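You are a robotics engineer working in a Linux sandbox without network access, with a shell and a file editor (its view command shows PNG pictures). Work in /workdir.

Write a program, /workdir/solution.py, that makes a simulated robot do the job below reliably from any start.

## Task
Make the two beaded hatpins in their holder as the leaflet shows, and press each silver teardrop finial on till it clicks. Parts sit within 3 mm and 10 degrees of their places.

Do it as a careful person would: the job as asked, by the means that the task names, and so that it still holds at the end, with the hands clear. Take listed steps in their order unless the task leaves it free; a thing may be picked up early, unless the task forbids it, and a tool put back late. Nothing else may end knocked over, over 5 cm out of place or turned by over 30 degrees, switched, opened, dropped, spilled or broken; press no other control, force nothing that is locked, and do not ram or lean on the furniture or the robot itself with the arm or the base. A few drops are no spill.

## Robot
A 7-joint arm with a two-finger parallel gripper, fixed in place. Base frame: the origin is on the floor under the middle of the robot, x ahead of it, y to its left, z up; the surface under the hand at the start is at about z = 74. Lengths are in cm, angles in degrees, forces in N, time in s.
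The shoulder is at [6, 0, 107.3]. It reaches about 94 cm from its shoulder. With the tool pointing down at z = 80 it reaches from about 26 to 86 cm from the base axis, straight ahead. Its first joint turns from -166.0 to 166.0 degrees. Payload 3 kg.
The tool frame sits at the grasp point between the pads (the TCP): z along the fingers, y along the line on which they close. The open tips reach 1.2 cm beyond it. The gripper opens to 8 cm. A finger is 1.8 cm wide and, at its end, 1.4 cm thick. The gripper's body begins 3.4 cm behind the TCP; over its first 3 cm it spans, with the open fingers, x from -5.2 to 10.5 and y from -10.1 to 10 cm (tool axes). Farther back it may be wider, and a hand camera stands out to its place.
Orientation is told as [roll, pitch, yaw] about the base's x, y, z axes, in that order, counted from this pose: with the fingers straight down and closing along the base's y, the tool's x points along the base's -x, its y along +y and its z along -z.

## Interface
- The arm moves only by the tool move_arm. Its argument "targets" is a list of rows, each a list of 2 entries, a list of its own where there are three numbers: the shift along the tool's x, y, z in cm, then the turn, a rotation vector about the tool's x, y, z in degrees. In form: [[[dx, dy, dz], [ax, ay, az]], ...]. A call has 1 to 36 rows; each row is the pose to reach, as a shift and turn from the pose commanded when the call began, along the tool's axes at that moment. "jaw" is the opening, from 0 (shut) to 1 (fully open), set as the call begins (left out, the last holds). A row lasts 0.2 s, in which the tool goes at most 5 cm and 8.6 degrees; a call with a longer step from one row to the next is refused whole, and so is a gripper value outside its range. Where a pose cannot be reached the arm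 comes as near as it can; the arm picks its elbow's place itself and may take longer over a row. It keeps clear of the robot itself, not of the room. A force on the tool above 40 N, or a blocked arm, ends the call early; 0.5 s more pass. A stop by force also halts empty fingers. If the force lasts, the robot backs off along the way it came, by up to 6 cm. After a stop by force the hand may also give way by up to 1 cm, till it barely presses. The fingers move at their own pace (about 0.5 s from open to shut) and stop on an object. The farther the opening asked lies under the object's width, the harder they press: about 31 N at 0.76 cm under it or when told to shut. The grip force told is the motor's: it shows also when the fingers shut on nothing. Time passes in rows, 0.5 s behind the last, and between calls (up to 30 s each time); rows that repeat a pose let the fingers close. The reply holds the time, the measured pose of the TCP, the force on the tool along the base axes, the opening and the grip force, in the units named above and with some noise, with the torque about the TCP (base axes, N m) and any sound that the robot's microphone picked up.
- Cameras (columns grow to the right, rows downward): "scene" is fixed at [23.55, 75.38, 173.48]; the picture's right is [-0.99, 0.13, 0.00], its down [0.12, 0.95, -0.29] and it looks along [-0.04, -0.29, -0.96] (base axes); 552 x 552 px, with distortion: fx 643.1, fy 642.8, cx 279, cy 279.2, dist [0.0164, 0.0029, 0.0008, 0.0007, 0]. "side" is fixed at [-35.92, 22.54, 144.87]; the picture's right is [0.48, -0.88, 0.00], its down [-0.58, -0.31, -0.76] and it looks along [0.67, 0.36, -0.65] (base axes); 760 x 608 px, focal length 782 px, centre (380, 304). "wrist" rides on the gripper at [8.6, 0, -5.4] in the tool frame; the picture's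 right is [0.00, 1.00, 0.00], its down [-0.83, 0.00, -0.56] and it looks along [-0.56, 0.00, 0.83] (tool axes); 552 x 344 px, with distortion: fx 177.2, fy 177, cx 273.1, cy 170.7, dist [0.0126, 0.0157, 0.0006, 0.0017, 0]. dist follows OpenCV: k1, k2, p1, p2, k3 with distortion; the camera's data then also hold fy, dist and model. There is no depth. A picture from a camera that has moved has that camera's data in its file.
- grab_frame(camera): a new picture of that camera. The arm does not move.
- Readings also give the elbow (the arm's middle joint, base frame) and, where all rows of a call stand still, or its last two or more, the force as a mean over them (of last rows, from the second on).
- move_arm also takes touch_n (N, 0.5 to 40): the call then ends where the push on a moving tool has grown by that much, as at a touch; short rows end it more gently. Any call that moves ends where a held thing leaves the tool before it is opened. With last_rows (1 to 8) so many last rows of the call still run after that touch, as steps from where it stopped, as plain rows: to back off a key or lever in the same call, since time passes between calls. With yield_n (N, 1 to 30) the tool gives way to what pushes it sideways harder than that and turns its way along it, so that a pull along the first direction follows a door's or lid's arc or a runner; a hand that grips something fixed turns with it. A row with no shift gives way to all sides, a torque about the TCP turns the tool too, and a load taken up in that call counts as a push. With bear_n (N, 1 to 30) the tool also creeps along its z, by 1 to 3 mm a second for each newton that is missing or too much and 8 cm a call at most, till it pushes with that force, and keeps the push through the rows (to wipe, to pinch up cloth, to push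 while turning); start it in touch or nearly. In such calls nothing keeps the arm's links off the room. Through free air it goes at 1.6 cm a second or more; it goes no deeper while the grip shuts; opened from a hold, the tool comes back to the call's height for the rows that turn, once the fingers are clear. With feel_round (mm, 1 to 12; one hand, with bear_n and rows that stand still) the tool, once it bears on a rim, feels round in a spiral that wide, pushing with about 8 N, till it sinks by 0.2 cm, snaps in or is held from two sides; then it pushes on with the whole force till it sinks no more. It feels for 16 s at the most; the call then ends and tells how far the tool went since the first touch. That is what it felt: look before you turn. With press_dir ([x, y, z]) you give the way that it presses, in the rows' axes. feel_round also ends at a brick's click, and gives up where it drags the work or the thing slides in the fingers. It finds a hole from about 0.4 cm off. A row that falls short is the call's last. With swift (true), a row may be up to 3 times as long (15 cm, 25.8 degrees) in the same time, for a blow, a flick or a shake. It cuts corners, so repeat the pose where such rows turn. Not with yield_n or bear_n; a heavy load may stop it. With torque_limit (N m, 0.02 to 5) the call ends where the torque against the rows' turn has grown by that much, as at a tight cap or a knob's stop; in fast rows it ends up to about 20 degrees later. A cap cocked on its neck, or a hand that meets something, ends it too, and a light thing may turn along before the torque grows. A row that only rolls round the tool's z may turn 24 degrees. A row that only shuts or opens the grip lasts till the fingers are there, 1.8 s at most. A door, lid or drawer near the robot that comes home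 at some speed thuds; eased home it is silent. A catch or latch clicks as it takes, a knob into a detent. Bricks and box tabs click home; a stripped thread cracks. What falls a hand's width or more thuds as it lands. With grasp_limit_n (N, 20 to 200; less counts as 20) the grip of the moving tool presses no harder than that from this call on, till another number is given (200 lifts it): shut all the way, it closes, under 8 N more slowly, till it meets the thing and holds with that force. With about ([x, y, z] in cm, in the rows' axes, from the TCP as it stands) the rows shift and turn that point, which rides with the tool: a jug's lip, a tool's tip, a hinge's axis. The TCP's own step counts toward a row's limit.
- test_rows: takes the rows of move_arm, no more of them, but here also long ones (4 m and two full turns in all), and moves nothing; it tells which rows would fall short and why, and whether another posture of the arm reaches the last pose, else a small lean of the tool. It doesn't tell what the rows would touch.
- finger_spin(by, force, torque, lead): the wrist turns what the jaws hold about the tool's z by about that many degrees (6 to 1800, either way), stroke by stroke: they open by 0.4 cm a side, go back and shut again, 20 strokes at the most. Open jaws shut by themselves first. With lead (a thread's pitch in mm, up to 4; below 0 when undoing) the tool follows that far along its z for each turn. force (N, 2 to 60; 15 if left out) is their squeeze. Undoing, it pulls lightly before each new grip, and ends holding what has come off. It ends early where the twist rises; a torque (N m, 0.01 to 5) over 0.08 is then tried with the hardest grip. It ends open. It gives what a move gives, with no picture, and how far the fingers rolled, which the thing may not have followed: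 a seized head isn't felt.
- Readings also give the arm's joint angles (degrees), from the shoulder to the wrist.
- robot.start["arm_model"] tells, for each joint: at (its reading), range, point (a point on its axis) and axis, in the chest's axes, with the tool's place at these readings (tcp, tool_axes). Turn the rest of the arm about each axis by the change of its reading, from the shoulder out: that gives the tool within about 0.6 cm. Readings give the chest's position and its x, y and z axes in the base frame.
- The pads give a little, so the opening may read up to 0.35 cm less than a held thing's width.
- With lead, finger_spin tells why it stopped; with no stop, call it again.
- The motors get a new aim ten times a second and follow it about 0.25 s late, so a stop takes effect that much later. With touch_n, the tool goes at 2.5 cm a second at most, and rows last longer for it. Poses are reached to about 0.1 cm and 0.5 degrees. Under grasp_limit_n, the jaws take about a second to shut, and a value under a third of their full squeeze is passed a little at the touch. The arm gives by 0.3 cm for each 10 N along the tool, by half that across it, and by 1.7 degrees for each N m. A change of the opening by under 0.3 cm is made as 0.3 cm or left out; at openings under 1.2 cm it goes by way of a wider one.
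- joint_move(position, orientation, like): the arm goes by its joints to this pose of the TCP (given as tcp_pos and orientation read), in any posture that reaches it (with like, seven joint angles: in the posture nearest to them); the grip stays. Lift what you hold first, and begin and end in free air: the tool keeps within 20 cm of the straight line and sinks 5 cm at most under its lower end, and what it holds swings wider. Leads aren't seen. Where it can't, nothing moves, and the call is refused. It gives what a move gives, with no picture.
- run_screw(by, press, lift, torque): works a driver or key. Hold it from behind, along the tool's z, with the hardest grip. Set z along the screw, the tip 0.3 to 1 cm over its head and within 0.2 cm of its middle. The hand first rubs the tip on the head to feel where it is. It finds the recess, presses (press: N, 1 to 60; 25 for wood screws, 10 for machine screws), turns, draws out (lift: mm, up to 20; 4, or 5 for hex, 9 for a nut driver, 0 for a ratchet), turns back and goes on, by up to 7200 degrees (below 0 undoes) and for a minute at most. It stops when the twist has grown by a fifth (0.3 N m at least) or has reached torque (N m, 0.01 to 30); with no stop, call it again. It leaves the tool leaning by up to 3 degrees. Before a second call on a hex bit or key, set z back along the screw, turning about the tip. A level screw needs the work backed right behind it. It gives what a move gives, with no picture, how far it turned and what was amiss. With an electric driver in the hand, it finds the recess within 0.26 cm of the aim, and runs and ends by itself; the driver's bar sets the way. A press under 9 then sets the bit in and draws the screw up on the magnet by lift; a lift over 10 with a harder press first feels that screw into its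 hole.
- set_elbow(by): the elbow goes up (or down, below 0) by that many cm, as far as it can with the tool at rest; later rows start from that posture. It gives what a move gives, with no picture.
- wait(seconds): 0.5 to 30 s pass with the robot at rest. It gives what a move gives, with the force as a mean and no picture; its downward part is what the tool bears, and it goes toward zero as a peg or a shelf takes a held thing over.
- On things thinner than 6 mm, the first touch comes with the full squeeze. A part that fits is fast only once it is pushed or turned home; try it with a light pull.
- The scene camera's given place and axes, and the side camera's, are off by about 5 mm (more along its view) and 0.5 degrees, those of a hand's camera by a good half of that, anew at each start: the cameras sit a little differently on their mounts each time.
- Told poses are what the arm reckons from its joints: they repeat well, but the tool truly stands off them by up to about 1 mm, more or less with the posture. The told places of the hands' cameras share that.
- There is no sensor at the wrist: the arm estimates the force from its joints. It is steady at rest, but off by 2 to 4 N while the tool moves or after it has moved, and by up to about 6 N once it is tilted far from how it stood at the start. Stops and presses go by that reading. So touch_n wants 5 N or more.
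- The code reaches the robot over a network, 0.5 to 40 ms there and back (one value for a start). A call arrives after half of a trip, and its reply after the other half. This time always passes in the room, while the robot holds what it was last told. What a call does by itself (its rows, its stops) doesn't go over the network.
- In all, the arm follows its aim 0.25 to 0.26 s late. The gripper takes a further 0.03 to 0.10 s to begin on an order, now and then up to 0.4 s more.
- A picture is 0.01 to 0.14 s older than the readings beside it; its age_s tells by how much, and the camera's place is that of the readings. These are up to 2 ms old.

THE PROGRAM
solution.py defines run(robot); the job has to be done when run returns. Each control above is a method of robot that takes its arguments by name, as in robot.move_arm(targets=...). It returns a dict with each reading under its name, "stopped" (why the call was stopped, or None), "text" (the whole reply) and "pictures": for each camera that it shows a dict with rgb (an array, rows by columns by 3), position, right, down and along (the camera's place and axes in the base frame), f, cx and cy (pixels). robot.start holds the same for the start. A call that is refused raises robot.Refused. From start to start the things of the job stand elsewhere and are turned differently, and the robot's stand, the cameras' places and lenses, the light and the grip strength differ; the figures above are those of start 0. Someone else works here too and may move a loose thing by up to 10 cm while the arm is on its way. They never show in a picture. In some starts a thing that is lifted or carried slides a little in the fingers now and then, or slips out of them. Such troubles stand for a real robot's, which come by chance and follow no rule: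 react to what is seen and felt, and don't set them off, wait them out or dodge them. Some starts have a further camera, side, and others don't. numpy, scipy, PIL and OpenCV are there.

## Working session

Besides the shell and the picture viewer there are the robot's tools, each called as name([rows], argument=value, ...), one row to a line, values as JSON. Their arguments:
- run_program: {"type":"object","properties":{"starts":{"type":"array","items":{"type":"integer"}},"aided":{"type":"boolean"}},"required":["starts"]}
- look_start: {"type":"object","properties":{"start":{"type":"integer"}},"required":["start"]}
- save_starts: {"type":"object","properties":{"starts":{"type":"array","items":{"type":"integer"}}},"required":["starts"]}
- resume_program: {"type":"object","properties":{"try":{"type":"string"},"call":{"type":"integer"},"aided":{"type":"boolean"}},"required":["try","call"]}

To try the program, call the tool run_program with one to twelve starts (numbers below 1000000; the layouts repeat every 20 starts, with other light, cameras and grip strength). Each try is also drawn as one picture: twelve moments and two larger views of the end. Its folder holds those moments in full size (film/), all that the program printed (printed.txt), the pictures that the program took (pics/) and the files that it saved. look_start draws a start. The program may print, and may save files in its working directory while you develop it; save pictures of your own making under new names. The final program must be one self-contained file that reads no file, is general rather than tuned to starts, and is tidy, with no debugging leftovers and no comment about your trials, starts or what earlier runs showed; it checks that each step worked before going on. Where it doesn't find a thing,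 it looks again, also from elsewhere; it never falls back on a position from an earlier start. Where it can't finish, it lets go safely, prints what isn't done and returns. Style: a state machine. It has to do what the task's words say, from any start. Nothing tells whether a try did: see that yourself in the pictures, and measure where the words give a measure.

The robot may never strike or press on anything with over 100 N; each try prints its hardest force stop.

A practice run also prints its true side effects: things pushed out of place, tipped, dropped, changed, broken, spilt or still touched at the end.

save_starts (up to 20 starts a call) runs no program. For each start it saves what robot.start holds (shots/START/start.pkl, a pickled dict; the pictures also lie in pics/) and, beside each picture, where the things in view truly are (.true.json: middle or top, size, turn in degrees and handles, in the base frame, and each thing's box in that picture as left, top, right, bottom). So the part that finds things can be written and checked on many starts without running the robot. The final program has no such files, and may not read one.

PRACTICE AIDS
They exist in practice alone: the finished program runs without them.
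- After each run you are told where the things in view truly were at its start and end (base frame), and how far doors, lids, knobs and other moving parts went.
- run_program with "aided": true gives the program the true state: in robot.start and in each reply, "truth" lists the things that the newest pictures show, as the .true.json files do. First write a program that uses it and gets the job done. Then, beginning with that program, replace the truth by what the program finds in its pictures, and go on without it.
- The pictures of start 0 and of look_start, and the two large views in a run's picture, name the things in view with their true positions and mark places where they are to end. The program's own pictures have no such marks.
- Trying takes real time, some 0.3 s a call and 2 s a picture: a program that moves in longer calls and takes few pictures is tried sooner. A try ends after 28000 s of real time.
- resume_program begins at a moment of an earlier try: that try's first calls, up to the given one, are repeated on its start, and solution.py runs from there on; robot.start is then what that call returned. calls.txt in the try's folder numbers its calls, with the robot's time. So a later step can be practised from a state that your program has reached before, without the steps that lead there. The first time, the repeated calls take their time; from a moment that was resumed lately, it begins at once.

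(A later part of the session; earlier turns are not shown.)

View /workdir/runs/055_start420/film.png

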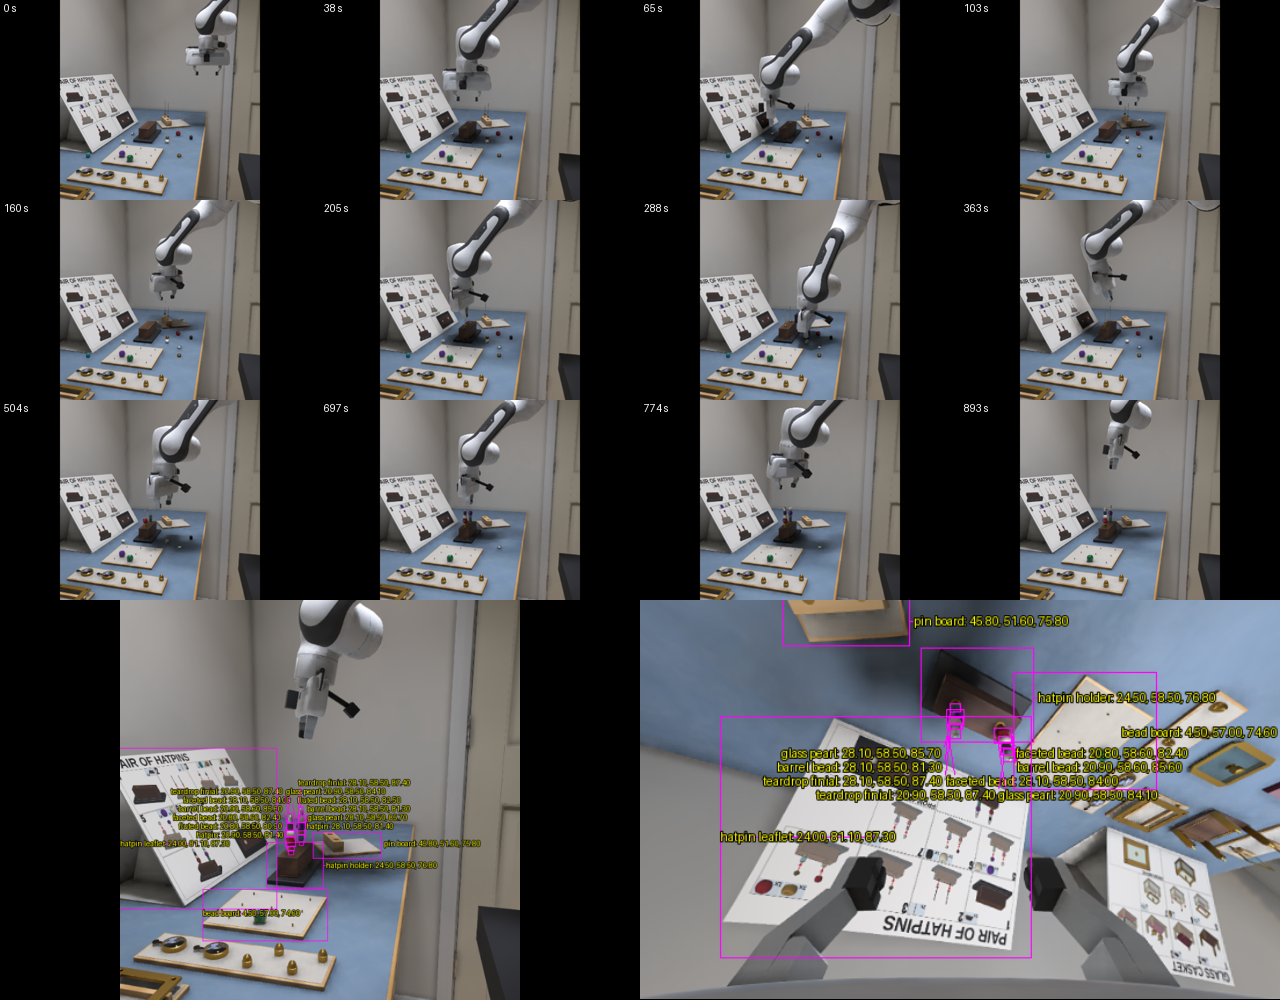

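run_program(starts=[430,431,432,433,434,435,436,437,438,439], aided=false)

```text
start 430: the program ran to its end; ended at 944 s after 600 calls; force stops 1, the hardest at 40 N; side effects: none; picture: runs/056_start430/film.png
truly, at the start (base frame, cm): hatpin middle [37.9, 60.6, 80.8], turned 93.0 degrees; fluted bead middle [22.1, 44.0, 74.4], turned 167.0 degrees; faceted bead middle [23.0, 51.0, 75.0], turned 169.0 degrees; glass pearl middle [9.5, 70.6, 74.8], turned -25.0 degrees; barrel bead middle [11.0, 59.7, 75.6], turned -145.0 degrees; hatpin middle [43.5, 60.8, 80.8], turned 93.0 degrees; barrel bead middle [-2.2, 79.8, 74.8], turned 62.0 degrees; fluted bead middle [1.6, 72.9, 74.4], turned -52.0 degrees; faceted bead middle [29.9, 55.4, 75.0], turned 34.0 degrees; glass pearl middle [29.7, 46.7, 74.7], turned -26.0 degrees; teardrop finial middle [37.4, 71.1, 74.6], turned 13.0 degrees; teardrop finial middle [31.2, 50.9, 74.6], turned 0.0 degrees; acorn nut middle [-8.7, 49.0, 75.7], turned 90.0 degrees; acorn nut middle [-12.3, 52.1, 75.7], turned 90.0 degrees; casket lid middle [-24.5, 54.0, 75.3], turned 0.0 degrees; acorn nut middle [-8.7, 55.2, 75.7], turned 90.0 degrees
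truly, at the end (base frame, cm): hatpin middle [20.9, 63.5, 81.4], turned 141.0 degrees; fluted bead middle [20.9, 63.4, 80.9], turned -172.0 degrees; faceted bead middle [20.9, 63.5, 82.4], turned -173.0 degrees; glass pearl middle [28.0, 63.5, 85.7], turned 129.0 degrees; barrel bead middle [20.8, 63.5, 85.6], turned 155.0 degrees; hatpin middle [28.1, 63.5, 81.4], turned 97.0 degrees; barrel bead middle [28.1, 63.5, 81.3], turned -88.0 degrees; fluted bead middle [28.1, 63.6, 82.5], turned -52.0 degrees; faceted bead middle [28.1, 63.6, 84.0], turned 46.0 degrees; glass pearl middle [20.9, 63.5, 84.1], turned 4.0 degrees; teardrop finial middle [28.1, 63.5, 87.4], turned -32.0 degrees; teardrop finial middle [20.9, 63.5, 87.4], turned -65.0 degrees; hatpin holder middle [24.5, 63.5, 76.8], turned 0.0 degrees; pin board middle [40.9, 57.3, 75.8], turned 3.0 degrees; hatpin leaflet middle [24.5, 86.1, 87.3], turned 0.0 degrees; bead board middle [4.1, 60.8, 74.6], turned -1.0 degrees
Both hatpins are made, and both finials have clicked.

start 431: the program ran to its end; ended at 980 s after 624 calls; force stops 0; side effects: none; picture: runs/056_start431/film.png
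truly, at the start (base frame, cm): hatpin middle [42.8, 69.7, 80.8], turned 92.0 degrees; fluted bead middle [17.5, 64.0, 74.7], turned -98.0 degrees; faceted bead middle [7.2, 49.4, 75.0], turned 179.0 degrees; glass pearl middle [27.6, 60.6, 74.7], turned 20.0 degrees; barrel bead middle [13.2, 50.7, 74.8], turned 6.0 degrees; hatpin middle [48.4, 69.9, 80.8], turned 92.0 degrees; barrel bead middle [35.4, 49.8, 74.8], turned 20.0 degrees; fluted bead middle [25.9, 49.4, 74.4], turned 9.0 degrees; faceted bead middle [35.1, 57.4, 75.0], turned 106.0 degrees; glass pearl middle [26.6, 76.0, 74.7], turned 82.0 degrees; teardrop finial middle [56.4, 62.1, 74.6], turned 164.0 degrees; teardrop finial middle [40.8, 57.1, 74.5], turned -110.0 degrees; hatpin holder middle [29.5, 68.5, 76.8], turned 0.0 degrees; acorn nut middle [-3.7, 54.0, 75.7], turned 90.0 degrees; bead board middle [9.6, 67.7, 74.6], turned -3.0 degrees
truly, at the end (base frame, cm): hatpin middle [25.9, 68.5, 81.4], turned 126.0 degrees; fluted bead middle [33.1, 68.6, 82.5], turned -10.0 degrees; faceted bead middle [25.8, 68.5, 82.4], turned 179.0 degrees; glass pearl middle [33.1, 68.5, 85.7], turned 21.0 degrees; barrel bead middle [25.9, 68.5, 85.6], turned 18.0 degrees; hatpin middle [33.1, 68.5, 81.4], turned 147.0 degrees; barrel bead middle [33.1, 68.5, 81.3], turned 50.0 degrees; fluted bead middle [25.8, 68.5, 80.9], turned 20.0 degrees; faceted bead middle [33.1, 68.5, 84.0], turned 134.0 degrees; glass pearl middle [25.8, 68.5, 84.1], turned 89.0 degrees; teardrop finial middle [25.9, 68.5, 87.4], turned -80.0 degrees; teardrop finial middle [33.1, 68.5, 87.4], turned 46.0 degrees; hatpin holder middle [29.5, 68.5, 76.8], turned 0.0 degrees; hatpin leaflet middle [31.0, 89.3, 87.3],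 turned 3.0 degrees; pin board middle [45.8, 66.4, 75.8], turned 2.0 degrees; bead board middle [9.5, 67.7, 74.6], turned -4.0 degrees
Both hatpins are made, and both finials have clicked.

start 432: the program ran to its end; ended at 898 s after 580 calls; force stops 0; side effects: none; picture: runs/056_start432/film.png
truly, at the start (base frame, cm): hatpin middle [39.4, 62.3, 80.8], turned 97.0 degrees; fluted bead middle [7.0, 70.1, 75.2], turned 124.0 degrees; faceted bead middle [-1.0, 74.8, 75.0], turned -96.0 degrees; glass pearl middle [14.0, 44.0, 74.7], turned 66.0 degrees; barrel bead middle [19.7, 42.9, 74.8], turned 79.0 degrees; hatpin middle [44.9, 63.0, 80.8], turned 97.0 degrees; barrel bead middle [13.9, 53.8, 74.8], turned -105.0 degrees; fluted bead middle [-4.1, 48.9, 74.4], turned 62.0 degrees; faceted bead middle [18.5, 46.5, 75.0], turned 92.0 degrees; glass pearl middle [28.2, 54.7, 74.7], turned 179.0 degrees; teardrop finial middle [30.6, 69.6, 74.6], turned -38.0 degrees; teardrop finial middle [17.6, 51.6, 74.6], turned -176.0 degrees; acorn nut middle [-8.7, 49.0, 75.7], turned 90.0 degrees; acorn nut middle [-12.3, 52.1, 75.7], turned 90.0 degrees; acorn nut middle [-8.7, 55.2, 75.7], turned 90.0 degrees; acorn nut middle [-12.3, 58.3, 75.7], turned 90.0 degrees
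truly, at the end (base frame, cm): hatpin middle [20.9, 63.5, 81.4], turned 132.0 degrees; fluted bead middle [20.9, 63.5, 80.9], turned 123.0 degrees; faceted bead middle [20.8, 63.5, 82.4], turned -107.0 degrees; glass pearl middle [20.9, 63.5, 84.1], turned 75.0 degrees; barrel bead middle [21.0, 63.5, 85.6], turned 89.0 degrees; hatpin middle [28.1, 63.5, 81.4], turned 89.0 degrees; barrel bead middle [28.1, 63.5, 81.3], turned 165.0 degrees; fluted bead middle [28.1, 63.5, 82.5], turned -8.0 degrees; faceted bead middle [28.0, 63.5, 84.0], turned 113.0 degrees; glass pearl middle [28.1, 63.4, 85.7], turned 179.0 degrees; teardrop finial middle [20.9, 63.5, 87.4], turned -94.0 degrees; teardrop finial middle [28.1, 63.5, 87.4], turned -48.0 degrees; hatpin holder middle [24.5, 63.5, 76.8], turned 0.0 degrees; hatpin leaflet middle [33.7, 83.1, 87.3], turned -3.0 degrees; pin board middle [42.6, 59.3, 75.8], turned 7.0 degrees; bead board middle [4.5, 62.0, 74.6], turned 0.0 degrees
Both hatpins are made, and both finials have clicked.

start 433: the program ran to its end; ended at 893 s after 578 calls; force stops 0; side effects: none; picture: runs/056_start433/film.png
truly, at the start (base frame, cm): hatpin middle [39.2, 50.6, 80.8], turned 107.0 degrees; fluted bead middle [26.7, 49.2, 74.4], turned 14.0 degrees; faceted bead middle [37.2, 63.1, 75.0], turned -50.0 degrees; glass pearl middle [2.1, 49.7, 75.5], turned 64.0 degrees; barrel bead middle [15.9, 65.8, 74.8], turned 164.0 degrees; hatpin middle [44.5, 52.3, 80.8], turned 107.0 degrees; barrel bead middle [17.1, 37.9, 74.8], turned -58.0 degrees; fluted bead middle [15.3, 51.2, 74.4], turned 173.0 degrees; faceted bead middle [-0.6, 68.9, 75.0], turned 56.0 degrees; glass pearl middle [18.6, 46.1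, 74.7], turned -60.0 degrees; teardrop finial middle [30.0, 40.7, 74.6], turned 113.0 degrees; teardrop finial middle [51.6, 69.4, 74.6], turned -119.0 degrees; pin board middle [43.0, 48.2, 75.8], turned 17.0 degrees; hatpin holder middle [24.5, 58.5, 76.8], turned 0.0 degrees
truly, at the end (base frame, cm): hatpin middle [20.9, 58.5, 81.4], turned 131.0 degrees; fluted bead middle [28.1, 58.5, 82.5], turned 33.0 degrees; faceted bead middle [20.9, 58.5, 82.4], turned -29.0 degrees; glass pearl middle [21.0, 58.5, 84.1], turned 65.0 degrees; barrel bead middle [20.9, 58.5, 85.6], turned 173.0 degrees; hatpin middle [28.1, 58.5, 81.4], turned 122.0 degrees; barrel bead middle [28.1, 58.5, 81.3], turned -62.0 degrees; fluted bead middle [21.0, 58.5, 80.9], turned 172.0 degrees; faceted bead middle [28.1, 58.4, 84.0], turned 68.0 degrees; glass pearl middle [28.1, 58.5, 85.7], turned -33.0 degrees; teardrop finial middle [28.1, 58.5, 87.4], turned -60.0 degrees; teardrop finial middle [20.9, 58.5, 87.4], turned -81.0 degrees; hatpin holder middle [24.5, 58.5, 76.8], turned 0.0 degrees; hatpin leaflet middle [20.2, 82.1, 87.3], turned 0.0 degrees; pin board middle [42.9, 48.2, 75.8], turned 17.0 degrees; bead board middle [4.5, 57.0, 74.6], turned 0.0 degrees
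Trouble: the glass pearl has gone from its place.
Both hatpins are made, and both finials have clicked.

start 434: the program ran to its end; ended at 1162 s after 725 calls; force stops 0; side effects: none; picture: runs/056_start434/film.png
truly, at the start (base frame, cm): hatpin middle [35.1, 55.8, 80.8], turned 76.0 degrees; fluted bead middle [10.6, 40.7, 74.4], turned 171.0 degrees; faceted bead middle [0.0, 56.0, 75.8], turned 79.0 degrees; glass pearl middle [17.6, 40.9, 74.7], turned -63.0 degrees; barrel bead middle [6.2, 41.0, 74.8], turned 38.0 degrees; hatpin middle [40.6, 54.5, 80.8], turned 76.0 degrees; barrel bead middle [22.1, 41.9, 74.8], turned -23.0 degrees; fluted bead middle [7.1, 61.9, 74.4], turned -52.0 degrees; faceted bead middle [9.9, 46.2, 75.0], turned -21.0 degrees; glass pearl middle [26.1, 51.8, 74.7], turned 6.0 degrees; teardrop finial middle [36.0, 61.2, 74.6], turned 116.0 degrees; teardrop finial middle [16.5, 61.2, 74.6], turned -32.0 degrees; hatpin holder middle [14.5, 53.5, 76.8], turned 0.0 degrees; hatpin leaflet middle [16.3, 76.8, 87.3], turned 1.0 degrees; bead board middle [-5.5, 52.0, 74.6], turned 0.0 degrees; pin board middle [37.1, 51.8, 75.8], turned -14.0 degrees
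truly, at the end (base frame, cm): hatpin middle [10.9, 53.5, 81.4], turned 129.0 degrees; fluted bead middle [10.9, 53.5, 80.9], turned 180.0 degrees; faceted bead middle [10.8, 53.5, 82.4], turned 52.0 degrees; glass pearl middle [18.0, 53.5, 85.7], turned -43.0 degrees; barrel bead middle [10.8, 53.5, 85.6], turned 37.0 degrees; hatpin middle [18.1, 53.5, 81.4], turned 60.0 degrees; barrel bead middle [18.1, 53.4, 81.3], turned -24.0 degrees; fluted bead middle [18.0, 53.5, 82.5], turned -46.0 degrees; faceted bead middle [18.1, 53.5, 84.0], turned -11.0 degrees; glass pearl middle [10.8, 53.5, 84.1], turned 67.0 degrees; teardrop finial middle [18.1, 53.5, 87.4], turned -166.0 degrees; teardrop finial middle [10.9, 53.5, 87.4], turned -86.0 degrees; hatpin holder middle [14.5, 53.5, 76.8], turned 0.0 degrees; hatpin leaflet middle [16.3, 76.8, 87.3], turned 1.0 degrees; pin board middle [36.9, 52.0, 75.8], turned -13.0 degrees; bead board middle [-5.5, 52.0, 74.6], turned 0.0 degrees
Trouble: the part slipped out of the fingers.
Trouble: the hatpin is not in its place on the right hatpin.
Trouble: the silver finial does not go into its place.
Both hatpins are made, and both finials have clicked.

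start 435: the program ran to its end; ended at 882 s after 567 calls; force stops 0; side effects: none; picture: runs/056_start435/film.png
truly, at the start (base frame, cm): hatpin middle [70.4, 26.0, 80.8], turned 48.0 degrees; fluted bead middle [36.4, 35.3, 74.4], turned 60.0 degrees; faceted bead middle [33.0, 44.5, 75.8], turned 23.0 degrees; glass pearl middle [43.7, 61.8, 74.7], turned 139.0 degrees; barrel bead middle [39.7, 60.8, 74.8], turned 142.0 degrees; hatpin middle [74.6, 22.2, 80.8], turned 48.0 degrees; barrel bead middle [41.3, 24.7, 74.8], turned -110.0 degrees; fluted bead middle [44.8, 65.9, 74.4], turned -76.0 degrees; faceted bead middle [42.6, 56.4, 75.8], turned -87.0 degrees; glass pearl middle [54.2, 48.7, 74.7], turned 145.0 degrees; teardrop finial middle [52.6, 19.9, 74.6], turned 37.0 degrees; teardrop finial middle [46.8, 28.4, 74.6], turned -64.0 degrees; hatpin holder middle [55.2, 34.6, 76.8], turned -45.0 degrees; pin board middle [70.3, 21.5, 75.8], turned -42.0 degrees; bead board middle [40.0, 47.7, 74.6], turned -45.0 degrees; spare green bead middle [36.1, 50.9, 75.8], turned 45.0 degrees
truly, at the end (base frame, cm): hatpin middle [52.6, 37.2, 81.4], turned 87.0 degrees; fluted bead middle [52.6, 37.2, 80.9], turned 58.0 degrees; faceted bead middle [52.6, 37.2, 82.4], turned -35.0 degrees; glass pearl middle [52.6, 37.2, 84.1], turned 147.0 degrees; barrel bead middle [52.7, 37.2, 85.6], turned 57.0 degrees; hatpin middle [57.7, 32.1, 81.4], turned 50.0 degrees; barrel bead middle [57.7, 32.1, 81.3], turned -67.0 degrees; fluted bead middle [57.7, 32.1, 82.5], turned -75.0 degrees; faceted bead middle [57.6, 32.1, 84.0], turned -104.0 degrees; glass pearl middle [57.7, 32.1, 85.7], turned 140.0 degrees; teardrop finial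 middle [52.6, 37.2, 87.4], turned -114.0 degrees; teardrop finial middle [57.7, 32.1, 87.4], turned -76.0 degrees; hatpin holder middle [55.2, 34.6, 76.8], turned -45.0 degrees; hatpin leaflet middle [72.1, 49.5, 87.3], turned -42.0 degrees; pin board middle [70.2, 21.5, 75.8], turned -42.0 degrees; bead board middle [40.0, 47.7, 74.6], turned -45.0 degrees
Both hatpins are made, and both finials have clicked.

start 436: the program ran to its end; ended at 856 s after 555 calls; force stops 0; side effects: none; picture: runs/056_start436/film.png
truly, at the start (base frame, cm): hatpin middle [33.2, 70.3, 80.8], turned 103.0 degrees; fluted bead middle [19.4, 60.6, 74.4], turned -92.0 degrees; faceted bead middle [21.6, 50.1, 75.0], turned 139.0 degrees; glass pearl middle [17.6, 76.5, 74.7], turned -33.0 degrees; barrel bead middle [17.6, 55.0, 74.8], turned -179.0 degrees; hatpin middle [38.7, 71.5, 80.8], turned 103.0 degrees; barrel bead middle [23.4, 56.3, 74.8], turned -35.0 degrees; fluted bead middle [8.4, 50.2, 74.4], turned -2.0 degrees; faceted bead middle [-3.6, 70.8, 75.8], turned 10.0 degrees; glass pearl middle [5.9, 55.2, 74.7], turned -82.0 degrees; teardrop finial middle [32.3, 78.9, 74.6], turned -101.0 degrees; teardrop finial middle [17.2, 51.7, 74.6], turned 96.0 degrees; hatpin holder middle [19.5, 68.5, 76.8], turned 0.0 degrees; pin board middle [36.8, 67.6, 75.8], turned 13.0 degrees; bead board middle [-2.0, 67.0, 74.6], turned 5.0 degrees; spare green bead middle [-6.9, 66.1, 75.8], turned 95.0 degrees
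truly, at the end (base frame, cm): hatpin middle [15.9, 68.5, 81.4], turned 125.0 degrees; fluted bead middle [15.9, 68.4, 80.9], turned -94.0 degrees; faceted bead middle [15.9, 68.5, 82.4], turned 158.0 degrees; glass pearl middle [16.0, 68.4, 84.1], turned -59.0 degrees; barrel bead middle [15.9, 68.4, 85.6], turned -168.0 degrees; hatpin middle [23.1, 68.5, 81.4], turned 155.0 degrees; barrel bead middle [23.1, 68.5, 81.3], turned -16.0 degrees; fluted bead middle [23.0, 68.5, 82.5], turned -1.0 degrees; faceted bead middle [23.0, 68.5, 84.0], turned 40.0 degrees; glass pearl middle [23.1, 68.5, 85.7], turned -82.0 degrees; teardrop finial middle [23.1, 68.5, 87.4], turned -67.0 degrees; teardrop finial middle [15.9, 68.5, 87.4], turned -70.0 degrees; hatpin holder middle [19.5, 68.5, 76.8], turned 0.0 degrees; hatpin leaflet middle [19.5, 91.1, 87.3], turned 0.0 degrees; pin board middle [36.6, 67.7, 75.8], turned 13.0 degrees; bead board middle [-2.0, 67.0, 74.6], turned 5.0 degrees
Both hatpins are made, and both finials have clicked.

start 437: the program ran to its end; ended at 882 s after 567 calls; force stops 0; side effects: none; picture: runs/056_start437/film.png
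truly, at the start (base frame, cm): hatpin middle [45.9, 58.3, 80.8], turned 75.0 degrees; fluted bead middle [-5.6, 59.5, 74.4], turned -165.0 degrees; faceted bead middle [17.8, 66.3, 75.0], turned 97.0 degrees; glass pearl middle [6.5, 45.2, 74.7], turned -1.0 degrees; barrel bead middle [8.5, 38.3, 74.8], turned -12.0 degrees; hatpin middle [51.4, 56.9, 80.8], turned 75.0 degrees; barrel bead middle [26.3, 40.8, 74.8], turned 175.0 degrees; fluted bead middle [-0.4, 40.1, 74.4], turned -158.0 degrees; faceted bead middle [43.1, 66.8, 75.0], turned 123.0 degrees; glass pearl middle [28.8, 48.4, 74.7], turned 174.0 degrees; teardrop finial middle [29.4, 66.5, 74.6], turned -73.0 degrees; teardrop finial middle [22.9, 66.4, 74.6], turned 147.0 degrees; pin board middle [47.9, 54.2, 75.8], turned -15.0 degrees; hatpin holder middle [24.5, 58.5, 76.8], turned 0.0 degrees
truly, at the end (base frame, cm): hatpin middle [20.9, 58.5, 81.4], turned 128.0 degrees; fluted bead middle [20.9, 58.5, 80.9], turned 109.0 degrees; faceted bead middle [20.8, 58.6, 82.4], turned 101.0 degrees; glass pearl middle [20.8, 58.5, 84.1], turned 0.0 degrees; barrel bead middle [20.9, 58.6, 85.6], turned -12.0 degrees; hatpin middle [28.1, 58.5, 81.4], turned 96.0 degrees; barrel bead middle [28.0, 58.5, 81.3], turned -156.0 degrees; fluted bead middle [28.0, 58.5, 82.5], turned -170.0 degrees; faceted bead middle [28.1, 58.4, 84.0], turned 142.0 degrees; glass pearl middle [28.1, 58.6, 85.7], turned -165.0 degrees; teardrop finial middle [28.1, 58.5, 87.4], turned -36.0 degrees; teardrop finial middle [20.9, 58.5, 87.4], turned -82.0 degrees; hatpin holder middle [24.5, 58.5, 76.8], turned 0.0 degrees; hatpin leaflet middle [24.5, 81.1, 87.3], turned 0.0 degrees; pin board middle [47.8, 54.2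, 75.8], turned -14.0 degrees; bead board middle [4.5, 57.0, 74.6], turned 0.0 degrees
Both hatpins are made, and both finials have clicked.

start 438: the program ran to its end; ended at 962 s after 621 calls; force stops 0; side effects: none; picture: runs/056_start438/film.png
truly, at the start (base frame, cm): hatpin middle [70.5, 20.4, 80.8], turned 68.0 degrees; fluted bead middle [35.2, 36.2, 74.4], turned 172.0 degrees; faceted bead middle [53.5, 53.1, 75.8], turned 150.0 degrees; glass pearl middle [65.7, 41.9, 74.7], turned 84.0 degrees; barrel bead middle [44.3, 34.5, 74.8], turned 17.0 degrees; hatpin middle [75.7, 18.2, 80.8], turned 68.0 degrees; barrel bead middle [42.5, 55.5, 74.8], turned 140.0 degrees; fluted bead middle [70.5, 38.6, 74.4], turned -79.0 degrees; faceted bead middle [36.6, 40.7, 75.0], turned -86.0 degrees; glass pearl middle [54.1, 29.8, 74.7], turned -67.0 degrees; teardrop finial middle [78.4, 28.2, 74.6], turned -19.0 degrees; teardrop finial middle [73.9, 32.1, 74.6], turned 44.0 degrees; acorn nut middle [28.1, 52.6, 75.7], turned 45.0 degrees; acorn nut middle [28.5, 47.9, 75.7], turned 45.0 degrees; casket lid middle [20.9, 62.6, 75.3], turned -45.0 degrees; acorn nut middle [32.9, 52.3, 75.7], turned 45.0 degrees
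truly, at the end (base frame, cm): hatpin middle [59.7, 37.2, 81.4], turned 83.0 degrees; fluted bead middle [59.7, 37.2, 80.9], turned 168.0 degrees; faceted bead middle [59.7, 37.2, 82.4], turned 145.0 degrees; glass pearl middle [59.6, 37.1, 84.1], turned 89.0 degrees; barrel bead middle [59.6, 37.2, 85.6], turned 24.0 degrees; hatpin middle [64.7, 32.1, 81.4], turned 87.0 degrees; barrel bead middle [64.7, 32.1, 81.3], turned -133.0 degrees; fluted bead middle [64.7, 32.0, 82.5], turned -90.0 degrees; faceted bead middle [64.8, 32.1, 84.0], turned -90.0 degrees; glass pearl middle [64.7, 32.1, 85.7], turned -52.0 degrees; teardrop finial middle [64.7, 32.1, 87.4], turned -112.0 degrees; teardrop finial middle [59.7, 37.2, 87.4], turned -124.0 degrees; hatpin holder middle [62.2, 34.6, 76.8], turned -45.0 degrees; hatpin leaflet middle [78.5, 49.4, 87.3], turned -45.0 degrees; pin board middle [71.8, 16.2, 75.8], turned -22.0 degrees; bead board middle [47.0, 47.7, 74.6], turned -45.0 degrees
Trouble: the gold fluted bead has gone from its place.
Both hatpins are made, and both finials have clicked.

start 439: the program ran to its end; ended at 926 s after 593 calls; force stops 0; side effects: none; picture: runs/056_start439/film.png
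truly, at the start (base frame, cm): hatpin middle [71.4, 16.5, 80.8], turned 42.0 degrees; fluted bead middle [47.0, 25.2, 74.4], turned 58.0 degrees; faceted bead middle [67.0, 23.7, 75.0], turned 72.0 degrees; glass pearl middle [28.0, 25.6, 74.7], turned -26.0 degrees; barrel bead middle [38.5, 28.5, 74.8], turned 9.0 degrees; hatpin middle [75.2, 12.3, 80.8], turned 42.0 degrees; barrel bead middle [53.9, 39.3, 74.8], turned -170.0 degrees; fluted bead middle [58.2, 38.5, 74.4], turned 61.0 degrees; faceted bead middle [35.8, 51.2, 75.0], turned 139.0 degrees; glass pearl middle [39.8, 48.7, 75.5], turned -164.0 degrees; teardrop finial middle [44.0, 28.7, 74.6], turned 53.0 degrees; teardrop finial middle [40.5, 25.3, 74.6], turned 125.0 degrees; spare green bead middle [36.1, 43.8, 75.8], turned 45.0 degrees; acorn nut middle [25.8, 45.2, 75.7], turned 45.0 degrees; acorn nut middle [25.5, 49.9, 75.7], turned 45.0 degrees; bluebell charm middle [31.2, 53.2, 75.4], turned -45.0 degrees
truly, at the end (base frame, cm): hatpin middle [52.6, 30.1, 81.4], turned 95.0 degrees; fluted bead middle [52.5, 30.1, 80.9], turned 68.0 degrees; faceted bead middle [52.5, 30.1, 82.4], turned 76.0 degrees; glass pearl middle [52.5, 30.1, 84.1], turned -30.0 degrees; barrel bead middle [52.5, 30.1, 85.6], turned -17.0 degrees; hatpin middle [57.7, 25.0, 81.4], turned 49.0 degrees; barrel bead middle [57.6, 25.0, 81.3], turned -168.0 degrees; fluted bead middle [57.6, 25.0, 82.5], turned 76.0 degrees; faceted bead middle [57.7, 25.0, 84.0], turned 55.0 degrees; glass pearl middle [57.7, 25.0, 85.7], turned 155.0 degrees; teardrop finial middle [57.7, 25.0, 87.4], turned -133.0 degrees; teardrop finial middle [52.6, 30.1, 87.4], turned -128.0 degrees; hatpin holder middle [55.2,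 27.6, 76.8], turned -45.0 degrees; hatpin leaflet middle [71.1, 43.5, 87.3], turned -45.0 degrees; pin board middle [70.8, 12.0, 75.8], turned -47.0 degrees; bead board middle [40.0, 40.7, 74.6], turned -45.0 degrees
Both hatpins are made, and both finials have clicked.
```

```bash
cd /workdir && md5sum solution.py runs/056_start430/solution.py && grep -n -i "force\|stop" runs/056_start430/calls.txt | cut -c1-260 | head -12; echo ---; head -3 runs/056_start430/calls.txt | cut -c1-260; echo ---; grep -n -i "open(\|pickle\|truth\|imwrite\|\.save\|start [0-9]\|trial\|debug\|TODO" solution.py; echo "--- imports"; grep -n "^import\|^from" solution.py; echo "--- prints"; grep -n "print(" solution.py; awk 'length>120' solution.py | wc -l; python3 -m pyflakes solution.py 2>&1 | head
```

```text
cb495abde5794a5588d6a6fdab9c8822  solution.py
cb495abde5794a5588d6a6fdab9c8822  runs/056_start430/solution.py
---
1 2.2 s joint_move
2 3.6 s joint_move
3 4.9 s joint_move
---
873:    def trial_axes(self, thorough):
925:    def trial_axes(self, thorough):
1039:    axes, fits = shape.trial_axes(thorough), []
--- imports
9:import copy
10:import warnings
11:from contextlib import suppress
12:from dataclasses import dataclass, replace
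13:from functools import cached_property, lru_cache
14:from itertools import islice, product
16:import cv2
17:import numpy as np
18:from scipy import ndimage
19:from scipy.optimize import least_squares
20:from scipy.spatial.transform import Rotation
--- prints
1912:                print(f"Trouble: {trouble}.")
2201:        print("Both hatpins are made, and both finials have clicked.")
2219:        print("Not done:", ", ".join(left) or ("the last look at the hatpins" if self.stacks else "all of the job"))
0
python3.13: No module named pyflakes
```

View /workdir/runs/056_start434/film.png

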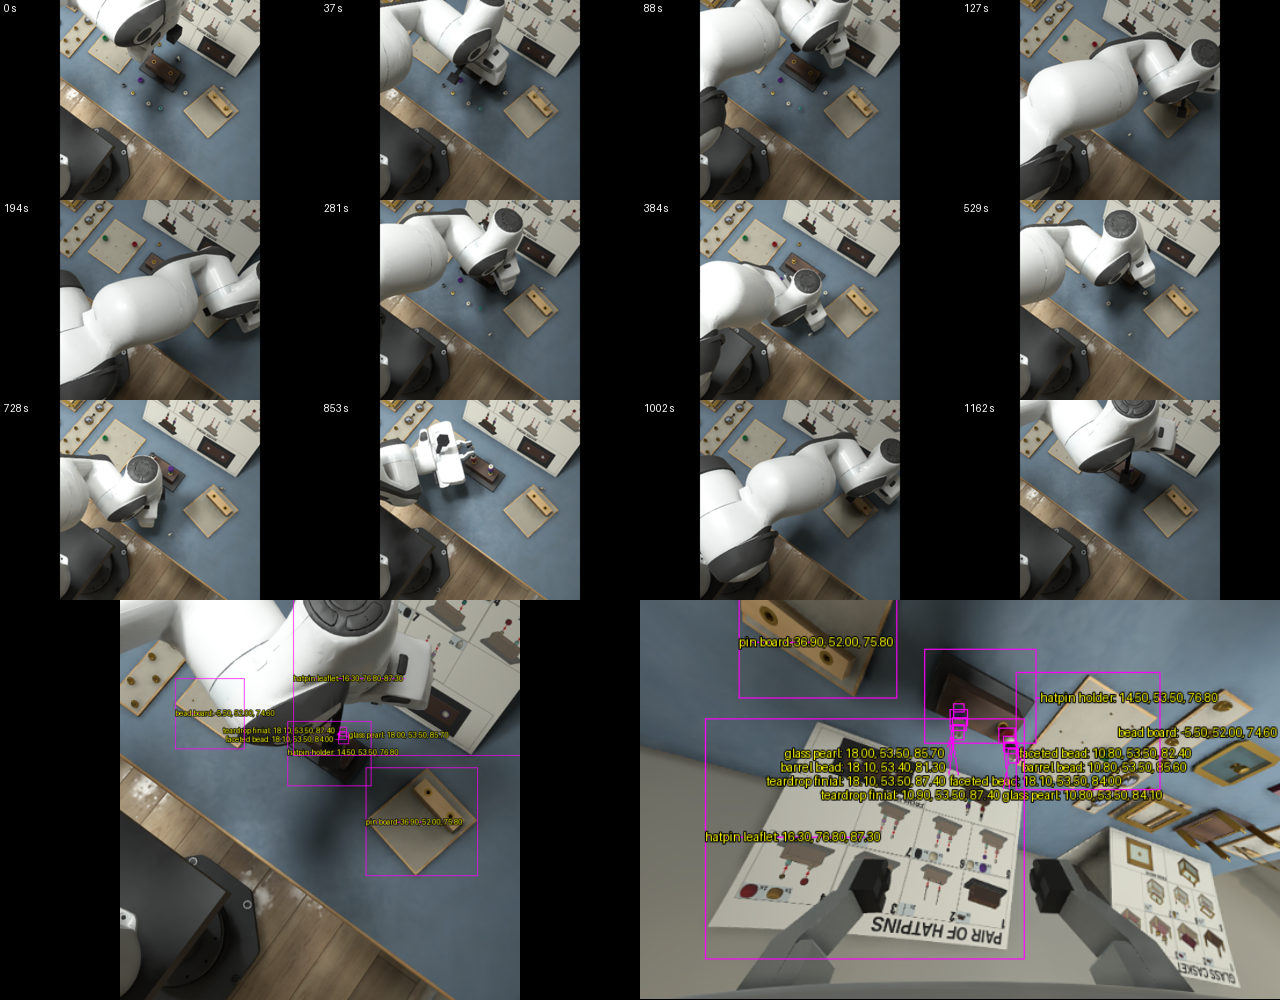

